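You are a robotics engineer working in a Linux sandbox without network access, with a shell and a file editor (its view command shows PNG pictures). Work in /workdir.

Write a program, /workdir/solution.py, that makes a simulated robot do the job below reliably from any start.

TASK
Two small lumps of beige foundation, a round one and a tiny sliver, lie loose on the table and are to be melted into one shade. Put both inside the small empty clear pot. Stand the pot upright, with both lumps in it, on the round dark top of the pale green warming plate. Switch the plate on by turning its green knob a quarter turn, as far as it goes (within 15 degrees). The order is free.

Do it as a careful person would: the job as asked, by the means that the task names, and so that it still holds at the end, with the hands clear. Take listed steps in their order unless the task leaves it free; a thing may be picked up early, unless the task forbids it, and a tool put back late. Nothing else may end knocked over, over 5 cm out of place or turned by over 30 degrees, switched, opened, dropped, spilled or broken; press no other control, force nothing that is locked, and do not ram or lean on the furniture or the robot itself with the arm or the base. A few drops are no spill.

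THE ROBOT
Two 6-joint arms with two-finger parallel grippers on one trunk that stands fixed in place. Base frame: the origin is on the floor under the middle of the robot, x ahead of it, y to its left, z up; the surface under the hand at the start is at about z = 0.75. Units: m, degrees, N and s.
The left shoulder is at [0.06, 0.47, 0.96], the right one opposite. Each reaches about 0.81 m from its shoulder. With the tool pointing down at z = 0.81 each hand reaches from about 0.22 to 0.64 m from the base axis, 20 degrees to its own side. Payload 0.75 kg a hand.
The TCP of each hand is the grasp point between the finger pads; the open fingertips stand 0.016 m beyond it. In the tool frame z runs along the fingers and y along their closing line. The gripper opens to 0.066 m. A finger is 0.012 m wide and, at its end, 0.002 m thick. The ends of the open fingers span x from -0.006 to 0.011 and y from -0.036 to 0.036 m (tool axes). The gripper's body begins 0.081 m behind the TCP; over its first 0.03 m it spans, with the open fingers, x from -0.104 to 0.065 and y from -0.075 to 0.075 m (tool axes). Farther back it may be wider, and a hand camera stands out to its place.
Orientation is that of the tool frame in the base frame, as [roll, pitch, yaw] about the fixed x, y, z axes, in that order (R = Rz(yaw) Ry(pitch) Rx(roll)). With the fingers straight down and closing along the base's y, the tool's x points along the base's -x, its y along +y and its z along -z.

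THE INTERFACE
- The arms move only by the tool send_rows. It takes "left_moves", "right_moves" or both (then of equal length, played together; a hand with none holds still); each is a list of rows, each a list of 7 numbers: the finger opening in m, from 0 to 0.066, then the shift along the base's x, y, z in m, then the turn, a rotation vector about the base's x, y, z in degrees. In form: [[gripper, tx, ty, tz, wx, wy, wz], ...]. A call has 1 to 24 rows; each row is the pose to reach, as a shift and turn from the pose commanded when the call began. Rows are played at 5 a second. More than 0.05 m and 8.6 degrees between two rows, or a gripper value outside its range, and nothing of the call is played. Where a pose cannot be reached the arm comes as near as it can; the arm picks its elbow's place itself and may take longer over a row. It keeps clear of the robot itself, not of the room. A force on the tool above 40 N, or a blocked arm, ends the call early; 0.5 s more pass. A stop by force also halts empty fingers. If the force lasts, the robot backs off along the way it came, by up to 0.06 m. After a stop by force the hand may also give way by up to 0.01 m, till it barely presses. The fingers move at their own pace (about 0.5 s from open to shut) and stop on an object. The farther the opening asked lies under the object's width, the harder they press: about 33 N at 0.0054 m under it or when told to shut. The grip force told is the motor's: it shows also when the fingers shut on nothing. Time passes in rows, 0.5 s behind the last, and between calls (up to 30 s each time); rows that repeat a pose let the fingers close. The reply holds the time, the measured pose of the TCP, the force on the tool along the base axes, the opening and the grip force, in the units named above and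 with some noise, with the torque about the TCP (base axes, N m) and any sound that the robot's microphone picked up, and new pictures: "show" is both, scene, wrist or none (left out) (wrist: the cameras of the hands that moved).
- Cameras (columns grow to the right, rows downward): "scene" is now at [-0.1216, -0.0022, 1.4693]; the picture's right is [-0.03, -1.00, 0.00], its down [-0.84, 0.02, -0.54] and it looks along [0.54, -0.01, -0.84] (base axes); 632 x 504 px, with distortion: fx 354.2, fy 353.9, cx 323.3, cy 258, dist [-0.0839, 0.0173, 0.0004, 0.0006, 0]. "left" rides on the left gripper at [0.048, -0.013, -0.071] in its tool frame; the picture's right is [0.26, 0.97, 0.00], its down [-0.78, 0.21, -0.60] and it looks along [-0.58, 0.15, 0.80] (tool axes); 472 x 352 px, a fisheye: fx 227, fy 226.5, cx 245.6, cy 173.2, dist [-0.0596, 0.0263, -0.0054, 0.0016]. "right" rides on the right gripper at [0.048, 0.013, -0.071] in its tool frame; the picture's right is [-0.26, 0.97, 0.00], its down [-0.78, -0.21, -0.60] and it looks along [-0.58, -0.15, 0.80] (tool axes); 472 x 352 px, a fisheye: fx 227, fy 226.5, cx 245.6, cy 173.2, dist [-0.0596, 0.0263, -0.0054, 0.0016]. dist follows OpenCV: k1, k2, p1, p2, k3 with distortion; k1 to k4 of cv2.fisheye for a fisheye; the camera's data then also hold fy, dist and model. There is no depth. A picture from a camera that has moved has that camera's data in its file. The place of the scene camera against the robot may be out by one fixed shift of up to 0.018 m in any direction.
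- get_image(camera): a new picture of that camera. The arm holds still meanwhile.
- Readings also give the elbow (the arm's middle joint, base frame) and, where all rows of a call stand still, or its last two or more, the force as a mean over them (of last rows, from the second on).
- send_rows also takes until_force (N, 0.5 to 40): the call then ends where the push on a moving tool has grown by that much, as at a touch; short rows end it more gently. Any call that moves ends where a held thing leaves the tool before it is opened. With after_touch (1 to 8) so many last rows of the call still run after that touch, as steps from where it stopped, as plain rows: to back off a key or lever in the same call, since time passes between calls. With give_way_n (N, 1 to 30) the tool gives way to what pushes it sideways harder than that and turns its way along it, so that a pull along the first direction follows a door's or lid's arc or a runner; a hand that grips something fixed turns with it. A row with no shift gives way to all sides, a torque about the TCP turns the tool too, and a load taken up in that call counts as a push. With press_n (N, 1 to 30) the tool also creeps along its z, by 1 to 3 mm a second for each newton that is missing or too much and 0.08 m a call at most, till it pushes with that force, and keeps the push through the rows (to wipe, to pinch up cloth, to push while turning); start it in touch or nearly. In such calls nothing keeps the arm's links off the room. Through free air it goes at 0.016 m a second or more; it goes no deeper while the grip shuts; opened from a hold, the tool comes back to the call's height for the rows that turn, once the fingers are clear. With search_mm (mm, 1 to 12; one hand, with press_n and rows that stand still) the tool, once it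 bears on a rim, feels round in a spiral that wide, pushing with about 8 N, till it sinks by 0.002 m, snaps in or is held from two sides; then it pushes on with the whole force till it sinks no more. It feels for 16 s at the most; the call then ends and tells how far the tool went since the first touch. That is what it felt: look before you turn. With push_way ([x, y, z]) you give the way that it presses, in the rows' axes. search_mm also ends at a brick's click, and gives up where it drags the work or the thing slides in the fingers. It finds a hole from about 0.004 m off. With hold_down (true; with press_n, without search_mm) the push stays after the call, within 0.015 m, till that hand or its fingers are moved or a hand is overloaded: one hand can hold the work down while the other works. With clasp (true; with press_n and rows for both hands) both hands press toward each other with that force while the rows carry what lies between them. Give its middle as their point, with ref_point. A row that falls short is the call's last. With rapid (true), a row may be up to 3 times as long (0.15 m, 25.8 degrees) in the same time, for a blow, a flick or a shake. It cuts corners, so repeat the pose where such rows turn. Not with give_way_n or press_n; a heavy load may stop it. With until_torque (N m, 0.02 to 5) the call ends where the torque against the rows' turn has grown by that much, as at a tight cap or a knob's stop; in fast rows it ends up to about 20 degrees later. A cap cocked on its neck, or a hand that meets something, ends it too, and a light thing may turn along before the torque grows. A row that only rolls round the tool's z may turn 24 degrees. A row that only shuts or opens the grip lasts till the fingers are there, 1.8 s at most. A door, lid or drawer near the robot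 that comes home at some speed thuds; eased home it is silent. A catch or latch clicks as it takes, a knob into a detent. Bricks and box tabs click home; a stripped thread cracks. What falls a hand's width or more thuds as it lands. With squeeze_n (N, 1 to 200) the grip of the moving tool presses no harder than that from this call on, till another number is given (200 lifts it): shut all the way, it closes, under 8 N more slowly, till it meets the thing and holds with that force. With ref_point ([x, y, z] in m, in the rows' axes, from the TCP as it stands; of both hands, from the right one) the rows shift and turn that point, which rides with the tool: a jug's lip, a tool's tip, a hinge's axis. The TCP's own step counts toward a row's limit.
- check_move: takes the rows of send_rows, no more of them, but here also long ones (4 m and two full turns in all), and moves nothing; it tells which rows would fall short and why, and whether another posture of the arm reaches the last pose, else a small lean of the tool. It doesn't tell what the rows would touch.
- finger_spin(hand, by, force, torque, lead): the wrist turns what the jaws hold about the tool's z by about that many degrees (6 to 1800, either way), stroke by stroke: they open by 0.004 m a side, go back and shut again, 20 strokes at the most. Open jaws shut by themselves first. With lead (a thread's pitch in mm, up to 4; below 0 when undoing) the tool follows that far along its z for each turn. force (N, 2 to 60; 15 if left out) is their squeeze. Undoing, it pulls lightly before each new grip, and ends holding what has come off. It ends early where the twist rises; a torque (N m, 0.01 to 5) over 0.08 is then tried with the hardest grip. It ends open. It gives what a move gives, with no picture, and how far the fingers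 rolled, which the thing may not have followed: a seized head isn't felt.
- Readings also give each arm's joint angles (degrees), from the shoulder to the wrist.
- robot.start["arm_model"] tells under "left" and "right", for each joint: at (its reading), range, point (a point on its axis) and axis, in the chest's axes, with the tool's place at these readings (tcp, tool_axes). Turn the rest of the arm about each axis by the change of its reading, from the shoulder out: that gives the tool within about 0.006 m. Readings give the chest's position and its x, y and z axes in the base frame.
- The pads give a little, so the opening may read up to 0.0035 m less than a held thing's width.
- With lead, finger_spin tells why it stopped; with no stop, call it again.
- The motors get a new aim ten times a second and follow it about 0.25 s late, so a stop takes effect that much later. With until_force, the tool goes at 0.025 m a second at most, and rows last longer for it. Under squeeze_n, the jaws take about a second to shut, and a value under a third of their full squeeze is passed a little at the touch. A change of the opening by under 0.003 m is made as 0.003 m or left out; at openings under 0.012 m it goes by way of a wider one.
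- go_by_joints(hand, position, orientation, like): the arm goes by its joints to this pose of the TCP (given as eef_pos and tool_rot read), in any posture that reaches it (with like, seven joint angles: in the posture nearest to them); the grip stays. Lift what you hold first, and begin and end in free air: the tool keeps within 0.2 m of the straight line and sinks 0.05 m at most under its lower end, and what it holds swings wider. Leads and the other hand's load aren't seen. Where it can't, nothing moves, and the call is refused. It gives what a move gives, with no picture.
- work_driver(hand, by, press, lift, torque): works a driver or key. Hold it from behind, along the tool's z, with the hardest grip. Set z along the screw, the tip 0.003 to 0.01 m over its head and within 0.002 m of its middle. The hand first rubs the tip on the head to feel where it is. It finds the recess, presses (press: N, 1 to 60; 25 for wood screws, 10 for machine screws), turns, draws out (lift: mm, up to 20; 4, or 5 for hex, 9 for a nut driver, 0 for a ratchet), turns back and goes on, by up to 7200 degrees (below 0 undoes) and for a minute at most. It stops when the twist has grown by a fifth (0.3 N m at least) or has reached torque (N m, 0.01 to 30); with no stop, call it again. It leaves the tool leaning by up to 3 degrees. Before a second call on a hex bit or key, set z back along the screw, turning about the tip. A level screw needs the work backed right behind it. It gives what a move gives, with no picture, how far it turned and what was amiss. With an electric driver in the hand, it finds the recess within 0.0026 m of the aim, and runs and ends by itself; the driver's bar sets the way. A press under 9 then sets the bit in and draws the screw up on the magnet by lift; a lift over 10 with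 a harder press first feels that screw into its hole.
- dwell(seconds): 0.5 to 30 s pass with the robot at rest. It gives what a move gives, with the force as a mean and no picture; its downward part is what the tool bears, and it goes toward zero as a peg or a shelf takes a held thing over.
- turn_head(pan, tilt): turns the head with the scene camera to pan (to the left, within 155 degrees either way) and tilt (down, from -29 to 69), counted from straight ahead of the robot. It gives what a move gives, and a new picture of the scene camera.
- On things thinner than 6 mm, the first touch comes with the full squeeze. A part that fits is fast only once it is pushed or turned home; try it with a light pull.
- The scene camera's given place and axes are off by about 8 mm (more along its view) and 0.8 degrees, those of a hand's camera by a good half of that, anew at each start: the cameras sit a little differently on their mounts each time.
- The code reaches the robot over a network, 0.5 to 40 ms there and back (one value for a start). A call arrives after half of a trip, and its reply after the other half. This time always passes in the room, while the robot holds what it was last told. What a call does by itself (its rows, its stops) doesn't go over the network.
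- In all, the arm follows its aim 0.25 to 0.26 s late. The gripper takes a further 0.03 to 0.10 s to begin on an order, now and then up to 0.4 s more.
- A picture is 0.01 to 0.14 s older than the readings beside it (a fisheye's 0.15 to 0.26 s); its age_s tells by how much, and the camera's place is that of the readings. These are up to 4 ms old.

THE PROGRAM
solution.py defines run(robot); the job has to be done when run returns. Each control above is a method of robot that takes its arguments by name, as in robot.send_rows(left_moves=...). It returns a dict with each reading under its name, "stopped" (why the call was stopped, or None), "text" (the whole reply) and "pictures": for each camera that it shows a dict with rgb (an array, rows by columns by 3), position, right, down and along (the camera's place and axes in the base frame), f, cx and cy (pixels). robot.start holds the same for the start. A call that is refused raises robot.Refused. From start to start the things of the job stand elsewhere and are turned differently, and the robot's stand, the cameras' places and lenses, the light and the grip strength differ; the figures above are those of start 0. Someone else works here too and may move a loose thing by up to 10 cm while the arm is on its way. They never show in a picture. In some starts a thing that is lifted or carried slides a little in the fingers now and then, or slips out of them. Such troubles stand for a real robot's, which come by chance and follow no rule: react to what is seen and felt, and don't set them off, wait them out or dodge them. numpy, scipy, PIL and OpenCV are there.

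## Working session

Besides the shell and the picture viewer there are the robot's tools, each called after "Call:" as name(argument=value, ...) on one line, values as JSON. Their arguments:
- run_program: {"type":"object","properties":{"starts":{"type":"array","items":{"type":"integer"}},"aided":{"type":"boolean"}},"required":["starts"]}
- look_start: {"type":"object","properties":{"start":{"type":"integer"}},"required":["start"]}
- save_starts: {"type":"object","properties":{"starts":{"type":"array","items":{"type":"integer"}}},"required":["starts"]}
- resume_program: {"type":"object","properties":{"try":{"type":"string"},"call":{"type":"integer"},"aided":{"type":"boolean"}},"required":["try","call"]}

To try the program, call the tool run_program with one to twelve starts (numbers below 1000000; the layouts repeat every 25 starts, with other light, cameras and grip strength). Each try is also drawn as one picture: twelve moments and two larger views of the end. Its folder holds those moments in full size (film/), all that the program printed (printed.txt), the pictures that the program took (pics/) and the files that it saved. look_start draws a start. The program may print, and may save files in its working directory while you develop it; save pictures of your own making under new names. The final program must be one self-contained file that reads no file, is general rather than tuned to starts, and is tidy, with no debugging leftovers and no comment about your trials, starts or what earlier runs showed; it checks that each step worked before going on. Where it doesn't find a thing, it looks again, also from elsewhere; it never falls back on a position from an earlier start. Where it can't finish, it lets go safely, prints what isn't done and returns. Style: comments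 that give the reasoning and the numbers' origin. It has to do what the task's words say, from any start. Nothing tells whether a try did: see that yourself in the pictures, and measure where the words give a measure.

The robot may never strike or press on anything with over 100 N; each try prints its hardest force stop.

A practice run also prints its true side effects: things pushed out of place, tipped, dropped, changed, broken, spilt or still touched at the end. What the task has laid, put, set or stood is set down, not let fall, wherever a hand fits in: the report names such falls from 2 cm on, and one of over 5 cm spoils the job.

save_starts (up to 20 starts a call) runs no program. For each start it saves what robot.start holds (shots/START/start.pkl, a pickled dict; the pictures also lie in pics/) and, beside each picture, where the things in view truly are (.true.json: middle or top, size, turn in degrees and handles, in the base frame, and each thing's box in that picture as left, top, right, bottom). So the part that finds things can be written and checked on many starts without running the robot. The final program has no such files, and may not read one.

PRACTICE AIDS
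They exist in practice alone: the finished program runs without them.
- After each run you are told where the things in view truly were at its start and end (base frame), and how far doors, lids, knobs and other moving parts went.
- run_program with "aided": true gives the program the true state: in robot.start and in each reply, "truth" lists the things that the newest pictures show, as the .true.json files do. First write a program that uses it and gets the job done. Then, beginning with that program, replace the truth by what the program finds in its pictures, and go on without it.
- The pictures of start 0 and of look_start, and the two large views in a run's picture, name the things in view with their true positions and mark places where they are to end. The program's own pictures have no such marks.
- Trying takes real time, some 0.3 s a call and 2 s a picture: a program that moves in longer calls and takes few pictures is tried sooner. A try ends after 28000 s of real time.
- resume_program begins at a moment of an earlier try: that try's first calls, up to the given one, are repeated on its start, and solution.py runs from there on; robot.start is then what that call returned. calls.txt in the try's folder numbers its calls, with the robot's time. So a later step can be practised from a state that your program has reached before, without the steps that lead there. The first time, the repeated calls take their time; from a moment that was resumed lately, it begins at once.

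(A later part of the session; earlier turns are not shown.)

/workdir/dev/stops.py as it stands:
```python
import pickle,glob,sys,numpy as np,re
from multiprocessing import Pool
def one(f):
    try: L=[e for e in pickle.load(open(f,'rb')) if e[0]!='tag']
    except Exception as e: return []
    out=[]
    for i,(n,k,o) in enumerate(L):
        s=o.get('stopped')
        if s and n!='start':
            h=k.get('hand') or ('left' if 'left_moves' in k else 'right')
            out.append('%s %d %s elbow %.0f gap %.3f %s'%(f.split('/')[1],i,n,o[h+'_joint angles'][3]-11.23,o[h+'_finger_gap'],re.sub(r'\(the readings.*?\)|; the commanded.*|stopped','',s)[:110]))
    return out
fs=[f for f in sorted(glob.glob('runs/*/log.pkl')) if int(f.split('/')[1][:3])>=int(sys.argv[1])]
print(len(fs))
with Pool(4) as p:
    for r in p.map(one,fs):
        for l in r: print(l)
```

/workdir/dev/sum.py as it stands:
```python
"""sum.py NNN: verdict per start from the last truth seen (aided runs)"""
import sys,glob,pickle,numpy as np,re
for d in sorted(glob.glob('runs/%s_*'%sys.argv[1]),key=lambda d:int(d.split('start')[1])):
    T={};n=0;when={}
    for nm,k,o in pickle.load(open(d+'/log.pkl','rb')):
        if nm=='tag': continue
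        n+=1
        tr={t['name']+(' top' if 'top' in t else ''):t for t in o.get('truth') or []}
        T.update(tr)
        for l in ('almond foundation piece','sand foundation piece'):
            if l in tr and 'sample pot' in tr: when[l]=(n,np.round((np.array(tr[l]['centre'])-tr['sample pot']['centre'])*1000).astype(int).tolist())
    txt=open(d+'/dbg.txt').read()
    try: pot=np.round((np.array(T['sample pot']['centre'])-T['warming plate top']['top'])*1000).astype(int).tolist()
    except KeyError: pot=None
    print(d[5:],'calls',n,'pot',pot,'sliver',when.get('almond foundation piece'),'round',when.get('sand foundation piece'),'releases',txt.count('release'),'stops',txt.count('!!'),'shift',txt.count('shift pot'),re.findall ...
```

Call:
run_program(starts=[218,219,220,221,222,223,224,225,251,278,280,283], aided=true)

```text
start 218: the program ran to its end; ended at 376 s after 251 calls; force stops 0; side effects: none; picture: runs/056_start218/film.png
truly, at the start (base frame, m): almond foundation piece middle [0.269, 0.1, 0.753]; sample pot middle [0.331, 0.134, 0.758], turned 93.0 degrees; sand foundation piece middle [0.289, 0.02, 0.756]; warming plate top [0.769, 0.229, 0.774], turned -74.0 degrees; warming plate knob middle [0.716, 0.18, 0.779], turned to 0.0 degrees (shut 0.0, open 90.0); green cosmetic spatula middle [0.489, -0.067, 0.756], turned 6.0 degrees; foundation brush middle [0.435, 0.203, 0.757], turned 88.0 degrees; small lip brush middle [0.465, 0.191, 0.754], turned 93.0 degrees; palette lid middle [0.64, -0.1, 0.762], turned to -0.0 degrees (shut 0.0, open 175.0); black makeup palette middle [0.64, -0.1, 0.756], turned -89.0 degrees; sand cream pan middle [0.662, -0.073, 0.756], turned -90.0 degrees; white work board middle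 [0.57, -0.245, 0.751], turned -88.0 degrees; sand foundation stick middle [0.613, -0.227, 0.784], turned 90.0 degrees
truly, at the end (base frame, m): sample pot middle [0.756, 0.226, 0.783], turned 128.0 degrees; sand foundation piece middle [0.753, 0.222, 0.783]; warming plate top [0.76, 0.226, 0.774], turned -84.0 degrees; warming plate knob middle [0.699, 0.187, 0.779], turned to 90.0 degrees (shut 0.0, open 90.0); foundation brush middle [0.435, 0.203, 0.757], turned 88.0 degrees; chestnut foundation stick middle [0.627, -0.415, 0.784], turned 90.0 degrees; cocoa foundation stick middle [0.63, -0.456, 0.784], turned 90.0 degrees; small lip brush middle [0.465, 0.191, 0.754], turned 93.0 degrees; amber foundation stick middle [0.623, -0.379, 0.784], turned 90.0 degrees; toffee foundation stick middle [0.617, -0.344, 0.784], turned 90.0 degrees
truly, parts that move: warming plate knob turns from 0 (shut) to 90 (open) degrees: 0 at the start, 0 to 90 on the way, 90 at the end; palette lid turns from 0 (shut) to 175 (open) degrees: -0 at the start, -0 to -0 on the way, -0 at the end; sand foundation slides from 0 (shut) to 15 (open) mm: -0 at the start, -0 to -0 on the way, -0 at the end; sand stick twist base turns from 0 (shut) to 900 (open) degrees: -0 at the start, -0 to -0 on the way, -0 at the end; top organiser drawer slides from 0 (shut) to 90 (open) mm: 0 at the start, 0 to 0 on the way, 0 at the end; middle organiser drawer slides from 0 (shut) to 90 (open) mm: 0 at the start, 0 to 0 on the way, 0 at the end; bottom organiser drawer slides from 0 (shut) to 90 (open) mm: 0 at the start, 0 to 0 on the way, 0 at the end

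start 219: the program ran to its end; ended at 354 s after 231 calls; force stops 0; side effects: none; picture: runs/056_start219/film.png
truly, at the start (base frame, m): almond foundation piece middle [0.269, 0.2, 0.753]; sample pot middle [0.328, 0.059, 0.758], turned -141.0 degrees; sand foundation piece middle [0.289, 0.12, 0.756]; warming plate top [0.769, 0.329, 0.774], turned -124.0 degrees; warming plate knob middle [0.698, 0.338, 0.779], turned to 0.0 degrees (shut 0.0, open 90.0); green cosmetic spatula middle [0.489, 0.033, 0.756], turned 6.0 degrees; foundation brush middle [0.435, 0.303, 0.757], turned 88.0 degrees; small lip brush middle [0.466, 0.29, 0.754], turned 93.0 degrees; metal tamper middle [0.525, 0.22, 0.775], turned -90.0 degrees; white work board middle [0.57, -0.145, 0.751], turned -88.0 degrees; sand foundation stick middle [0.613, -0.128, 0.784], turned 90.0 degrees; almond foundation middle [0.616, -0.17, 0.797], slid to -0.0 (shut 0.0, open 0.015); palette lid middle [0.64, 0.0, 0.762], turned to -0.0 degrees (shut 0.0, open 175.0); almond foundation stick middle [0.616, -0.17, 0.784], turned 90.0 degrees; black makeup palette middle [0.64, 0.0, 0.756], turned -89.0 degrees; honey foundation stick middle [0.62, -0.21, 0.784], turned 90.0 degrees
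truly, at the end (base frame, m): sample pot middle [0.77, 0.328, 0.783], turned -93.0 degrees; sand foundation piece middle [0.77, 0.322, 0.783]; warming plate top [0.772, 0.328, 0.774], turned -125.0 degrees; warming plate knob middle [0.701, 0.339, 0.779], turned to 90.0 degrees (shut 0.0, open 90.0); foundation brush middle [0.435, 0.303, 0.757], turned 88.0 degrees; small lip brush middle [0.466, 0.29, 0.754], turned 93.0 degrees; black hand towel middle [0.582, -0.568, 0.757], its own corners [[0.452, -0.404, 0.755], [0.453, -0.711, 0.755], [0.461, -0.707, 0.76], [0.463, -0.403, 0.76]], 53% lying open; metal tamper middle [0.525, 0.22, 0.775], turned -90.0 degrees; white work board middle [0.581, -0.575, 0.751], turned -88.0 degrees; scale cover middle [0.344, -0.85, 0.822], turned to 115.0 degrees (shut 0.0, open 115.0)
truly, parts that move: warming plate knob turns from 0 (shut) to 90 (open) degrees: 0 at the start, 0 to 90 on the way, 90 at the end; almond foundation slides from 0 (shut) to 15 (open) mm: -0 at the start, -0 to -0 on the way, -0 at the end; palette lid turns from 0 (shut) to 175 (open) degrees: -0 at the start, -0 to -0 on the way, -0 at the end; scale cover turns from 0 (shut) to 115 (open) degrees: 115 at the start, 115 to 115 on the way, 115 at the end; top organiser drawer slides from 0 (shut) to 90 (open) mm: 0 at the start, 0 to 0 on the way, 0 at the end; middle organiser drawer slides from 0 (shut) to 90 (open) mm: 0 at the start, 0 to 0 on the way, 0 at the end; bottom organiser drawer slides from 0 (shut) to 90 (open) mm: 0 at the start, 0 to 0 on the way, 0 at the end; sand stick twist base turns from 0 (shut) to 900 (open) degrees: -0 at the start, -0 to -0 on the way, -0 at the end

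start 220: the program ran to its end; ended at 312 s after 219 calls; force stops 0; side effects: none; picture: runs/056_start220/film.png
truly, at the start (base frame, m): sample pot middle [0.409, 0.064, 0.758], turned 153.0 degrees; sand foundation piece middle [0.289, 0.07, 0.756]; warming plate top [0.622, 0.286, 0.774], turned -100.0 degrees; warming plate knob middle [0.553, 0.266, 0.779], turned to 0.0 degrees (shut 0.0, open 90.0); foundation brush middle [0.435, 0.253, 0.757], turned 88.0 degrees; small lip brush middle [0.465, 0.241, 0.754], turned 93.0 degrees; warming plate middle [0.609, 0.289, 0.762], turned -100.0 degrees; metal tamper middle [0.525, 0.17, 0.775], turned -90.0 degrees; green cosmetic spatula middle [0.489, -0.017, 0.756], turned 6.0 degrees; brush cup middle [0.75, 0.43, 0.795], turned -90.0 degrees; warming plate cord middle [0.788, 0.31, 0.76]; white work board middle [0.57, -0.195, 0.751], turned -88.0 degrees; sand foundation stick middle [0.613, -0.177, 0.784], turned 90.0 degrees
truly, at the end (base frame, m): sample pot middle [0.62, 0.285, 0.783], turned -176.0 degrees; sand foundation piece middle [0.619, 0.28, 0.783]; warming plate top [0.623, 0.286, 0.774], turned -103.0 degrees; warming plate knob middle [0.553, 0.269, 0.779], turned to 90.0 degrees (shut 0.0, open 90.0); foundation brush middle [0.435, 0.253, 0.757], turned 88.0 degrees; small lip brush middle [0.465, 0.241, 0.754], turned 93.0 degrees; black hand towel middle [0.582, -0.618, 0.757], its own corners [[0.452, -0.454, 0.755], [0.453, -0.761, 0.755], [0.461, -0.757, 0.76], [0.463, -0.452, 0.76]], 53% lying open; cocoa foundation stick middle [0.63, -0.406, 0.784], turned 90.0 degrees; amber foundation middle [0.623, -0.329, 0.797], slid to -0.0 (shut 0.0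, open 0.015)
truly, parts that move: warming plate knob turns from 0 (shut) to 90 (open) degrees: 0 at the start, 0 to 90 on the way, 90 at the end; cocoa foundation slides from 0 (shut) to 15 (open) mm: -0 at the start, -0 to -0 on the way, -0 at the end; chestnut foundation slides from 0 (shut) to 15 (open) mm: -0 at the start, -0 to -0 on the way, -0 at the end; amber foundation slides from 0 (shut) to 15 (open) mm: -0 at the start, -0 to -0 on the way, -0 at the end; palette lid turns from 0 (shut) to 175 (open) degrees: -0 at the start, -0 to -0 on the way, -0 at the end; sand stick twist base turns from 0 (shut) to 900 (open) degrees: -0 at the start, -0 to -0 on the way, -0 at the end; top organiser drawer slides from 0 (shut) to 90 (open) mm: 0 at the start, 0 to 0 on the way, 0 at the end; sand foundation slides from 0 (shut) to 15 (open) mm: -0 at the start, -0 to -0 on the way, -0 at the end

start 221: the program ran to its end; ended at 366 s after 255 calls; force stops 0; side effects: none; picture: runs/056_start221/film.png
truly, at the start (base frame, m): almond foundation piece middle [0.269, 0.1, 0.753]; sample pot middle [0.305, 0.211, 0.758], turned 86.0 degrees; sand foundation piece middle [0.289, 0.02, 0.756]; warming plate top [0.769, 0.229, 0.774], turned -169.0 degrees; warming plate knob middle [0.725, 0.285, 0.779], turned to 0.0 degrees (shut 0.0, open 90.0); green cosmetic spatula middle [0.489, -0.067, 0.756], turned 6.0 degrees; metal tamper middle [0.525, 0.12, 0.775], turned -90.0 degrees; foundation brush middle [0.435, 0.203, 0.757], turned 88.0 degrees; small lip brush middle [0.465, 0.191, 0.754], turned 93.0 degrees; palette lid middle [0.64, -0.1, 0.762], turned to -0.0 degrees (shut 0.0, open 175.0); black makeup palette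 middle [0.64, -0.1, 0.756], turned -89.0 degrees; sand cream pan middle [0.662, -0.073, 0.756], turned -90.0 degrees; white work board middle [0.57, -0.245, 0.751], turned -88.0 degrees; sand foundation stick middle [0.613, -0.227, 0.784], turned 90.0 degrees
truly, at the end (base frame, m): sample pot middle [0.768, 0.227, 0.783], turned 114.0 degrees; sand foundation piece middle [0.764, 0.224, 0.783]; warming plate top [0.773, 0.224, 0.774], turned -168.0 degrees; warming plate knob middle [0.729, 0.281, 0.779], turned to 90.0 degrees (shut 0.0, open 90.0); foundation brush middle [0.435, 0.203, 0.757], turned 88.0 degrees; small lip brush middle [0.465, 0.191, 0.754], turned 93.0 degrees; cocoa foundation stick middle [0.63, -0.456, 0.784], turned 90.0 degrees; chestnut foundation stick middle [0.627, -0.415, 0.784], turned 90.0 degrees; amber foundation stick middle [0.623, -0.379, 0.784], turned 90.0 degrees; toffee foundation stick middle [0.617, -0.344, 0.784], turned 90.0 degrees
truly, parts that move: warming plate knob turns from 0 (shut) to 90 (open) degrees: 0 at the start, 0 to 90 on the way, 90 at the end; palette lid turns from 0 (shut) to 175 (open) degrees: -0 at the start, -0 to -0 on the way, -0 at the end; cocoa foundation slides from 0 (shut) to 15 (open) mm: -0 at the start, -0 to -0 on the way, -0 at the end; chestnut foundation slides from 0 (shut) to 15 (open) mm: -0 at the start, -0 to -0 on the way, -0 at the end; sand foundation slides from 0 (shut) to 15 (open) mm: -0 at the start, -0 to -0 on the way, -0 at the end; top organiser drawer slides from 0 (shut) to 90 (open) mm: 0 at the start, 0 to 0 on the way, 0 at the end; middle organiser drawer slides from 0 (shut) to 90 (open) mm: 0 at the start, 0 to 0 on the way, 0 at the end; bottom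 organiser drawer slides from 0 (shut) to 90 (open) mm: 0 at the start, 0 to 0 on the way, 0 at the end

start 222: the program ran to its end; ended at 337 s after 220 calls; force stops 0; side effects: none; picture: runs/056_start222/film.png
truly, at the start (base frame, m): almond foundation piece middle [0.269, 0.05, 0.753]; sample pot middle [0.323, 0.193, 0.758], turned 158.0 degrees; sand foundation piece middle [0.288, -0.03, 0.756]; warming plate top [0.769, 0.179, 0.774], turned -160.0 degrees; warming plate knob middle [0.717, 0.228, 0.779], turned to 0.0 degrees (shut 0.0, open 90.0); foundation brush middle [0.435, 0.153, 0.757], turned 88.0 degrees; metal tamper middle [0.525, 0.07, 0.775], turned -90.0 degrees; green cosmetic spatula middle [0.489, -0.117, 0.756], turned 6.0 degrees; small lip brush middle [0.466, 0.14, 0.754], turned 93.0 degrees
truly, at the end (base frame, m): sample pot middle [0.748, 0.185, 0.783], turned 163.0 degrees; sand foundation piece middle [0.744, 0.187, 0.784]; warming plate top [0.749, 0.182, 0.774], turned -158.0 degrees; warming plate knob middle [0.696, 0.23, 0.779], turned to 90.0 degrees (shut 0.0, open 90.0); amber foundation stick middle [0.622, -0.429, 0.784], turned 90.0 degrees; toffee foundation stick middle [0.617, -0.394, 0.784], turned 90.0 degrees; chestnut foundation stick middle [0.626, -0.465, 0.784], turned 90.0 degrees; cocoa foundation stick middle [0.63, -0.506, 0.784], turned 90.0 degrees; honey foundation stick middle [0.62, -0.36, 0.784], turned 90.0 degrees
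truly, parts that move: warming plate knob turns from 0 (shut) to 90 (open) degrees: 0 at the start, 0 to 90 on the way, 90 at the end; palette lid turns from 0 (shut) to 175 (open) degrees: -0 at the start, -0 to -0 on the way, -0 at the end; sand stick twist base turns from 0 (shut) to 900 (open) degrees: -0 at the start, -0 to -0 on the way, -0 at the end; sand foundation slides from 0 (shut) to 15 (open) mm: -0 at the start, -0 to -0 on the way, -0 at the end; honey foundation slides from 0 (shut) to 15 (open) mm: -0 at the start, -0 to -0 on the way, -0 at the end; top organiser drawer slides from 0 (shut) to 90 (open) mm: 0 at the start, 0 to 0 on the way, 0 at the end; middle organiser drawer slides from 0 (shut) to 90 (open) mm: 0 at the start, 0 to 0 on the way, 0 at the end; bottom organiser drawer slides from 0 (shut) to 90 (open) mm: 0 at the start, 0 to 0 on the way, 0 at the end

start 223: the program ran to its end; ended at 423 s after 291 calls; force stops 0; side effects: none; picture: runs/056_start223/film.png
truly, at the start (base frame, m): almond foundation piece middle [0.319, 0.15, 0.753]; sample pot middle [0.337, 0.122, 0.758], turned 38.0 degrees; sand foundation piece middle [0.339, 0.07, 0.756]; warming plate top [0.818, 0.279, 0.774], turned -113.0 degrees; warming plate knob middle [0.747, 0.275, 0.779], turned to 0.0 degrees (shut 0.0, open 90.0); green cosmetic spatula middle [0.539, -0.017, 0.756], turned 6.0 degrees; foundation brush middle [0.485, 0.253, 0.757], turned 88.0 degrees; small lip brush middle [0.515, 0.241, 0.754], turned 93.0 degrees; metal tamper middle [0.575, 0.17, 0.775], turned -90.0 degrees; white work board middle [0.62, -0.195, 0.751], turned -88.0 degrees; sand foundation stick middle [0.663, -0.177, 0.784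], turned 90.0 degrees; palette lid middle [0.69, -0.05, 0.762], turned to -0.0 degrees (shut 0.0, open 175.0); black makeup palette middle [0.69, -0.05, 0.756], turned -89.0 degrees; almond foundation stick middle [0.666, -0.22, 0.784], turned 90.0 degrees; sand cream pan middle [0.712, -0.023, 0.756], turned -90.0 degrees; honey foundation middle [0.67, -0.259, 0.797], slid to -0.0 (shut 0.0, open 0.015)
truly, at the end (base frame, m): sample pot middle [0.791, 0.286, 0.783], turned 77.0 degrees; sand foundation piece middle [0.787, 0.285, 0.783]; warming plate top [0.789, 0.289, 0.774], turned -123.0 degrees; warming plate knob middle [0.718, 0.297, 0.779], turned to 90.0 degrees (shut 0.0, open 90.0); foundation brush middle [0.485, 0.253, 0.757], turned 88.0 degrees; small lip brush middle [0.515, 0.241, 0.754], turned 93.0 degrees
truly, parts that move: warming plate knob turns from 0 (shut) to 90 (open) degrees: 0 at the start, 0 to 90 on the way, 90 at the end; palette lid turns from 0 (shut) to 175 (open) degrees: -0 at the start, -0 to -0 on the way, -0 at the end; honey foundation slides from 0 (shut) to 15 (open) mm: -0 at the start, -0 to -0 on the way, -0 at the end; sand stick twist base turns from 0 (shut) to 900 (open) degrees: -0 at the start, -0 to -0 on the way, -0 at the end; top organiser drawer slides from 0 (shut) to 90 (open) mm: 0 at the start, 0 to 0 on the way, 0 at the end; middle organiser drawer slides from 0 (shut) to 90 (open) mm: 0 at the start, 0 to 0 on the way, 0 at the end; bottom organiser drawer slides from 0 (shut) to 90 (open) mm: 0 at the start, 0 to 0 on the way, 0 at the end

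start 224: the program ran to its end; ended at 334 s after 221 calls; force stops 0; side effects: none; picture: runs/056_start224/film.png
truly, at the start (base frame, m): almond foundation piece middle [0.269, 0.15, 0.753]; sample pot middle [0.444, 0.078, 0.758], turned 174.0 degrees; sand foundation piece middle [0.289, 0.07, 0.756]; warming plate top [0.769, 0.279, 0.774], turned -166.0 degrees; warming plate knob middle [0.722, 0.334, 0.779], turned to 0.0 degrees (shut 0.0, open 90.0); foundation brush middle [0.435, 0.253, 0.757], turned 88.0 degrees; green cosmetic spatula middle [0.489, -0.017, 0.756], turned 6.0 degrees; small lip brush middle [0.465, 0.241, 0.754], turned 93.0 degrees; metal tamper middle [0.525, 0.17, 0.775], turned -90.0 degrees; white work board middle [0.57, -0.195, 0.751], turned -88.0 degrees; palette lid middle [0.64, -0.05, 0.762], turned to -0.0 degrees (shut 0.0, open 175.0); sand foundation stick middle [0.613, -0.177, 0.784], turned 90.0 degrees; black makeup palette middle [0.64, -0.05, 0.756], turned -89.0 degrees; sand stick twist base middle [0.613, -0.177, 0.753], turned to -0.0 degrees (shut 0.0, open 900.0); sand cream pan middle [0.662, -0.023, 0.756], turned -90.0 degrees; almond foundation stick middle [0.616, -0.22, 0.784], turned 90.0 degrees
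truly, at the end (base frame, m): sample pot middle [0.763, 0.279, 0.783], turned -157.0 degrees; sand foundation piece middle [0.765, 0.275, 0.783]; warming plate top [0.766, 0.279, 0.774], turned -170.0 degrees; warming plate knob middle [0.723, 0.337, 0.779], turned to 90.0 degrees (shut 0.0, open 90.0); foundation brush middle [0.435, 0.253, 0.757], turned 88.0 degrees; small lip brush middle [0.465, 0.241, 0.754], turned 93.0 degrees; black hand towel middle [0.582, -0.618, 0.757], its own corners [[0.452, -0.454, 0.755], [0.453, -0.761, 0.755], [0.461, -0.757, 0.76], [0.463, -0.452, 0.76]], 53% lying open; cocoa foundation stick middle [0.63, -0.406, 0.784], turned 90.0 degrees
truly, parts that move: warming plate knob turns from 0 (shut) to 90 (open) degrees: 0 at the start, 0 to 90 on the way, 90 at the end; palette lid turns from 0 (shut) to 175 (open) degrees: -0 at the start, -0 to -0 on the way, -0 at the end; sand stick twist base turns from 0 (shut) to 900 (open) degrees: -0 at the start, -0 to -0 on the way, -0 at the end; sand foundation slides from 0 (shut) to 15 (open) mm: -0 at the start, -0 to -0 on the way, -0 at the end; top organiser drawer slides from 0 (shut) to 90 (open) mm: 0 at the start, 0 to 0 on the way, 0 at the end; middle organiser drawer slides from 0 (shut) to 90 (open) mm: 0 at the start, 0 to 0 on the way, 0 at the end; bottom organiser drawer slides from 0 (shut) to 90 (open) mm: 0 at the start, 0 to 0 on the way, 0 at the end

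start 225: the program ran to its end; ended at 371 s after 245 calls; force stops 0; side effects: none; picture: runs/056_start225/film.png
truly, at the start (base frame, m): almond foundation piece middle [0.269, 0.1, 0.753]; sample pot middle [0.365, 0.198, 0.758], turned -40.0 degrees; sand foundation piece middle [0.289, 0.02, 0.756]; warming plate top [0.769, 0.229, 0.774], turned -108.0 degrees; warming plate knob middle [0.698, 0.218, 0.779], turned to 0.0 degrees (shut 0.0, open 90.0); green cosmetic spatula middle [0.489, -0.067, 0.756], turned 6.0 degrees; metal tamper middle [0.525, 0.12, 0.775], turned -90.0 degrees; foundation brush middle [0.435, 0.203, 0.757], turned 88.0 degrees; small lip brush middle [0.466, 0.19, 0.754], turned 93.0 degrees; palette lid middle [0.64, -0.1, 0.762], turned to -0.0 degrees (shut 0.0, open 175.0); black makeup palette middle [0.64, -0.1, 0.756], turned -89.0 degrees; sand foundation stick middle [0.613, -0.228, 0.784], turned 90.0 degrees; white work board middle [0.57, -0.245, 0.751], turned -88.0 degrees; sand cream pan middle [0.662, -0.073, 0.756], turned -90.0 degrees; cocoa cream pan middle [0.691, -0.071, 0.756], turned -90.0 degrees; almond foundation stick middle [0.616, -0.27, 0.784], turned 90.0 degrees
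truly, at the end (base frame, m): sample pot middle [0.76, 0.228, 0.783], turned -15.0 degrees; sand foundation piece middle [0.756, 0.229, 0.785]; warming plate top [0.766, 0.225, 0.774], turned -110.0 degrees; warming plate knob middle [0.695, 0.217, 0.779], turned to 90.0 degrees (shut 0.0, open 90.0); foundation brush middle [0.435, 0.203, 0.757], turned 88.0 degrees; chestnut foundation middle [0.626, -0.415, 0.797], slid to -0.0 (shut 0.0, open 0.015); cocoa foundation stick middle [0.63, -0.456, 0.784], turned 90.0 degrees; chestnut foundation stick middle [0.626, -0.415, 0.784], turned 90.0 degrees; small lip brush middle [0.466, 0.19, 0.754], turned 93.0 degrees; amber foundation stick middle [0.623, -0.379, 0.784], turned 90.0 degrees; toffee foundation stick middle [0.617, -0.344, 0.784], turned 90.0 degrees
truly, parts that move: warming plate knob turns from 0 (shut) to 90 (open) degrees: 0 at the start, 0 to 90 on the way, 90 at the end; palette lid turns from 0 (shut) to 175 (open) degrees: -0 at the start, -0 to -0 on the way, -0 at the end; chestnut foundation slides from 0 (shut) to 15 (open) mm: -0 at the start, -0 to -0 on the way, -0 at the end; top organiser drawer slides from 0 (shut) to 90 (open) mm: 0 at the start, 0 to 0 on the way, 0 at the end; middle organiser drawer slides from 0 (shut) to 90 (open) mm: 0 at the start, 0 to 0 on the way, 0 at the end; bottom organiser drawer slides from 0 (shut) to 90 (open) mm: 0 at the start, 0 to 0 on the way, 0 at the end

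start 251: the program ran to its end; ended at 346 s after 253 calls; force stops 0; side effects: none; picture: runs/056_start251/film.png
truly, at the start (base frame, m): almond foundation piece middle [0.269, 0.1, 0.753]; sample pot middle [0.255, 0.152, 0.758], turned -94.0 degrees; sand foundation piece middle [0.289, 0.02, 0.756]; warming plate top [0.657, 0.249, 0.774], turned -58.0 degrees; warming plate knob middle [0.619, 0.188, 0.779], turned to 0.0 degrees (shut 0.0, open 90.0); foundation brush middle [0.435, 0.203, 0.757], turned 88.0 degrees; small lip brush middle [0.465, 0.191, 0.754], turned 93.0 degrees; green cosmetic spatula middle [0.489, -0.067, 0.756], turned 6.0 degrees; metal tamper middle [0.525, 0.12, 0.775], turned -90.0 degrees; warming plate middle [0.646, 0.242, 0.762], turned -58.0 degrees; palette lid middle [0.64, -0.1, 0.762], turned to -0.0 degrees (shut 0.0, open 175.0); black makeup palette middle [0.64, -0.1, 0.756], turned -89.0 degrees; sand cream pan middle [0.662, -0.073, 0.756], turned -90.0 degrees; sand foundation stick middle [0.613, -0.227, 0.784], turned 90.0 degrees; white work board middle [0.57, -0.245, 0.751], turned -88.0 degrees; brush cup middle [0.75, 0.38, 0.795], turned -90.0 degrees
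truly, at the end (base frame, m): almond foundation piece middle [0.664, 0.258, 0.78]; sample pot middle [0.66, 0.25, 0.783], turned -56.0 degrees; sand foundation piece middle [0.658, 0.246, 0.783]; warming plate top [0.658, 0.25, 0.774], turned -59.0 degrees; warming plate knob middle [0.62, 0.19, 0.779], turned to 90.0 degrees (shut 0.0, open 90.0); foundation brush middle [0.435, 0.203, 0.757], turned 88.0 degrees; small lip brush middle [0.465, 0.191, 0.754], turned 93.0 degrees; cocoa foundation stick middle [0.63, -0.456, 0.784], turned 90.0 degrees; chestnut foundation stick middle [0.627, -0.415, 0.784], turned 90.0 degrees; amber foundation stick middle [0.623, -0.379, 0.784], turned 90.0 degrees
truly, parts that move: warming plate knob turns from 0 (shut) to 90 (open) degrees: 0 at the start, 0 to 90 on the way, 90 at the end; palette lid turns from 0 (shut) to 175 (open) degrees: -0 at the start, -0 to -0 on the way, -0 at the end; sand foundation slides from 0 (shut) to 15 (open) mm: -0 at the start, -0 to -0 on the way, -0 at the end; top organiser drawer slides from 0 (shut) to 90 (open) mm: 0 at the start, 0 to 0 on the way, 0 at the end; middle organiser drawer slides from 0 (shut) to 90 (open) mm: 0 at the start, 0 to 0 on the way, 0 at the end; bottom organiser drawer slides from 0 (shut) to 90 (open) mm: 0 at the start, 0 to 0 on the way, 0 at the end

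start 278: the program ran to its end; ended at 495 s after 339 calls; force stops 3, the hardest at 40 N; side effects: none; picture: runs/056_start278/film.png
truly, at the start (base frame, m): sample pot middle [0.263, 0.076, 0.758], turned -145.0 degrees; sand foundation piece middle [0.339, 0.02, 0.756]; warming plate top [0.819, 0.229, 0.774], turned -179.0 degrees; warming plate knob middle [0.785, 0.292, 0.779], turned to 0.0 degrees (shut 0.0, open 90.0); foundation brush middle [0.485, 0.203, 0.757], turned 88.0 degrees; small lip brush middle [0.516, 0.19, 0.754], turned 93.0 degrees; green cosmetic spatula middle [0.539, -0.067, 0.756], turned 6.0 degrees; metal tamper middle [0.575, 0.12, 0.775], turned -90.0 degrees
truly, at the end (base frame, m): sample pot middle [0.766, 0.251, 0.783], turned -100.0 degrees; sand foundation piece middle [0.769, 0.249, 0.784]; warming plate top [0.782, 0.245, 0.774], turned -174.0 degrees; warming plate knob middle [0.743, 0.306, 0.779], turned to 90.0 degrees (shut 0.0, open 90.0); foundation brush middle [0.485, 0.203, 0.757], turned 88.0 degrees
truly, parts that move: warming plate knob turns from 0 (shut) to 90 (open) degrees: 0 at the start, 0 to 90 on the way, 90 at the end; palette lid turns from 0 (shut) to 175 (open) degrees: -0 at the start, -0 to -0 on the way, -0 at the end; sand foundation slides from 0 (shut) to 15 (open) mm: -0 at the start, -0 to -0 on the way, -0 at the end; sand stick twist base turns from 0 (shut) to 900 (open) degrees: -0 at the start, -0 to -0 on the way, -0 at the end; top organiser drawer slides from 0 (shut) to 90 (open) mm: 0 at the start, 0 to 0 on the way, 0 at the end; middle organiser drawer slides from 0 (shut) to 90 (open) mm: 0 at the start, 0 to 0 on the way, 0 at the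 end; bottom organiser drawer slides from 0 (shut) to 90 (open) mm: 0 at the start, 0 to 0 on the way, 0 at the end
Setback: did not come up with the fingers: sliver

start 280: the program ran to its end; ended at 451 s after 312 calls; force stops 0; side effects: none; picture: runs/056_start280/film.png
truly, at the start (base frame, m): almond foundation piece middle [0.269, 0.1, 0.753]; sample pot middle [0.286, -0.013, 0.758], turned -78.0 degrees; sand foundation piece middle [0.289, 0.02, 0.756]; warming plate top [0.768, 0.229, 0.774], turned -87.0 degrees; warming plate knob middle [0.706, 0.194, 0.779], turned to 0.0 degrees (shut 0.0, open 90.0); foundation brush middle [0.435, 0.203, 0.757], turned 88.0 degrees; green cosmetic spatula middle [0.489, -0.067, 0.756], turned 6.0 degrees; small lip brush middle [0.466, 0.19, 0.754], turned 93.0 degrees; metal tamper middle [0.525, 0.12, 0.775], turned -90.0 degrees; white work board middle [0.57, -0.245, 0.751], turned -88.0 degrees; sand foundation stick middle [0.613, -0.228, 0.784], turned 90.0 degrees; palette lid middle [0.64, -0.1, 0.762], turned to -0.0 degrees (shut 0.0, open 175.0); black makeup palette middle [0.64, -0.1, 0.756], turned -89.0 degrees; almond foundation stick middle [0.616, -0.27, 0.784], turned 90.0 degrees; sand cream pan middle [0.662, -0.073, 0.756], turned -90.0 degrees; honey foundation stick middle [0.62, -0.31, 0.784], turned 90.0 degrees
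truly, at the end (base frame, m): sample pot middle [0.749, 0.223, 0.783], turned -45.0 degrees; sand foundation piece middle [0.747, 0.219, 0.786]; warming plate top [0.76, 0.22, 0.774], turned -92.0 degrees; warming plate knob middle [0.695, 0.19, 0.779], turned to 90.0 degrees (shut 0.0, open 90.0); foundation brush middle [0.435, 0.203, 0.757], turned 88.0 degrees; cocoa foundation stick middle [0.63, -0.456, 0.784], turned 90.0 degrees; chestnut foundation stick middle [0.626, -0.415, 0.784], turned 90.0 degrees; amber foundation stick middle [0.623, -0.379, 0.784], turned 90.0 degrees; small lip brush middle [0.466, 0.19, 0.754], turned 93.0 degrees
truly, parts that move: warming plate knob turns from 0 (shut) to 90 (open) degrees: 0 at the start, 0 to 90 on the way, 90 at the end; palette lid turns from 0 (shut) to 175 (open) degrees: -0 at the start, -0 to -0 on the way, -0 at the end; sand foundation slides from 0 (shut) to 15 (open) mm: -0 at the start, -0 to -0 on the way, -0 at the end; sand stick twist base turns from 0 (shut) to 900 (open) degrees: -0 at the start, -0 to -0 on the way, -0 at the end; top organiser drawer slides from 0 (shut) to 90 (open) mm: 0 at the start, 0 to 0 on the way, 0 at the end; middle organiser drawer slides from 0 (shut) to 90 (open) mm: 0 at the start, 0 to 0 on the way, 0 at the end; bottom organiser drawer slides from 0 (shut) to 90 (open) mm: 0 at the start, 0 to 0 on the way, 0 at the end
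Setback: did not come up with the fingers: sliver

start 283: the program ran to its end; ended at 383 s after 275 calls; force stops 0; side effects: none; picture: runs/056_start283/film.png
truly, at the start (base frame, m): sample pot middle [0.277, -0.033, 0.758], turned 175.0 degrees; sand foundation piece middle [0.339, -0.03, 0.756]; warming plate top [0.659, 0.196, 0.774], turned -61.0 degrees; warming plate knob middle [0.618, 0.137, 0.779], turned to 0.0 degrees (shut 0.0, open 90.0); foundation brush middle [0.485, 0.153, 0.757], turned 88.0 degrees; small lip brush middle [0.515, 0.141, 0.754], turned 93.0 degrees; metal tamper middle [0.575, 0.07, 0.775], turned -90.0 degrees; warming plate middle [0.647, 0.189, 0.762], turned -61.0 degrees; green cosmetic spatula middle [0.539, -0.117, 0.756], turned 6.0 degrees
truly, at the end (base frame, m): sample pot middle [0.659, 0.194, 0.783], turned -143.0 degrees; sand foundation piece middle [0.657, 0.191, 0.784]; warming plate top [0.659, 0.193, 0.774], turned -64.0 degrees; warming plate knob middle [0.616, 0.136, 0.779], turned to 90.0 degrees (shut 0.0, open 90.0)
truly, parts that move: warming plate knob turns from 0 (shut) to 90 (open) degrees: 0 at the start, 0 to 90 on the way, 90 at the end; palette lid turns from 0 (shut) to 175 (open) degrees: -0 at the start, -0 to -0 on the way, -0 at the end; sand foundation slides from 0 (shut) to 15 (open) mm: -0 at the start, -0 to -0 on the way, -0 at the end; top organiser drawer slides from 0 (shut) to 90 (open) mm: 0 at the start, 0 to 0 on the way, 0 at the end; middle organiser drawer slides from 0 (shut) to 90 (open) mm: 0 at the start, 0 to 0 on the way, 0 at the end; bottom organiser drawer slides from 0 (shut) to 90 (open) mm: 0 at the start, 0 to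 0 on the way, 0 at the end
```

```bash
cd /workdir && python dev/sum.py 056 | cut -c1-260; python dev/jumps.py 56; python dev/stops.py 56
```

```text
056_start218 calls 252 pot [-4, 0, 9] sliver (252, [4, 9, -3]) round (252, [-3, -4, 0]) releases 2 stops 0 shift 0 []
056_start219 calls 232 pot [-2, 0, 9] sliver (232, [-1, 10, 0]) round (232, [0, -6, 0]) releases 2 stops 0 shift 0 []
056_start220 calls 220 pot [-3, -1, 9] sliver (217, [3, 9, -3]) round (220, [-1, -5, 0]) releases 2 stops 0 shift 0 []
056_start221 calls 256 pot [-5, 3, 9] sliver (213, [7, 7, 0]) round (256, [-4, -3, 0]) releases 2 stops 0 shift 1 []
056_start222 calls 221 pot [-1, 3, 9] sliver (179, [7, 6, -3]) round (221, [-4, 2, 1]) releases 2 stops 0 shift 0 []
056_start223 calls 292 pot [2, -3, 9] sliver (292, [7, 6, -4]) round (292, [-4, -1, 0]) releases 2 stops 0 shift 1 []
056_start224 calls 222 pot [-3, 0, 9] sliver (222, [-2, 9, 3]) round (222, [2, -4, 0]) releases 2 stops 0 shift 0 []
056_start225 calls 246 pot [-6, 3, 9] sliver (246, [4, 2, -5]) round (246, [-4, 1, 2]) releases 5 stops 0 shift 0 []
056_start251 calls 254 pot [2, 0, 9] sliver (254, [4, 8, -3]) round (254, [-2, -4, 0]) releases 2 stops 0 shift 1 []
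056_start278 calls 340 pot [-16, 6, 9] sliver (311, [5, 9, 0]) round (340, [3, -2, 1]) releases 2 stops 3 shift 1 [('[133]', "Setback('did not come up with the fingers: sliver') ")]
056_start280 calls 313 pot [-11, 3, 9] sliver (313, [8, 3, -3]) round (313, [-2, -4, 3]) releases 2 stops 0 shift 1 [('[154]', "Setback('did not come up with the fingers: sliver') ")]
056_start283 calls 276 pot [0, 1, 9] sliver (227, [4, 2, -4]) round (276, [-2, -3, 1]) releases 2 stops 0 shift 1 []
12
056_start218 sample pot 91-92 [0.331 0.134] -> [0.332 0.046] d=88 near 108
056_start222 sample pot 98-99 [0.323 0.193] -> [0.355 0.264] d=78 near 61
056_start280 sample pot 160-161 [0.347 0.028] -> [0.416 0.034] d=69 near 54
12
056_start278 65 send_rows elbow 32 gap 0.021  in row 10 (left hand): the force on the tool passed its limit at 40 N 
056_start278 325 send_rows elbow 29 gap 0.048  in row 11 (left hand): the force on the tool passed its limit at 40 N 
056_start278 327 send_rows elbow 28 gap 0.048  in row 14 (left hand): the force on the tool passed its limit at 40 N 
```

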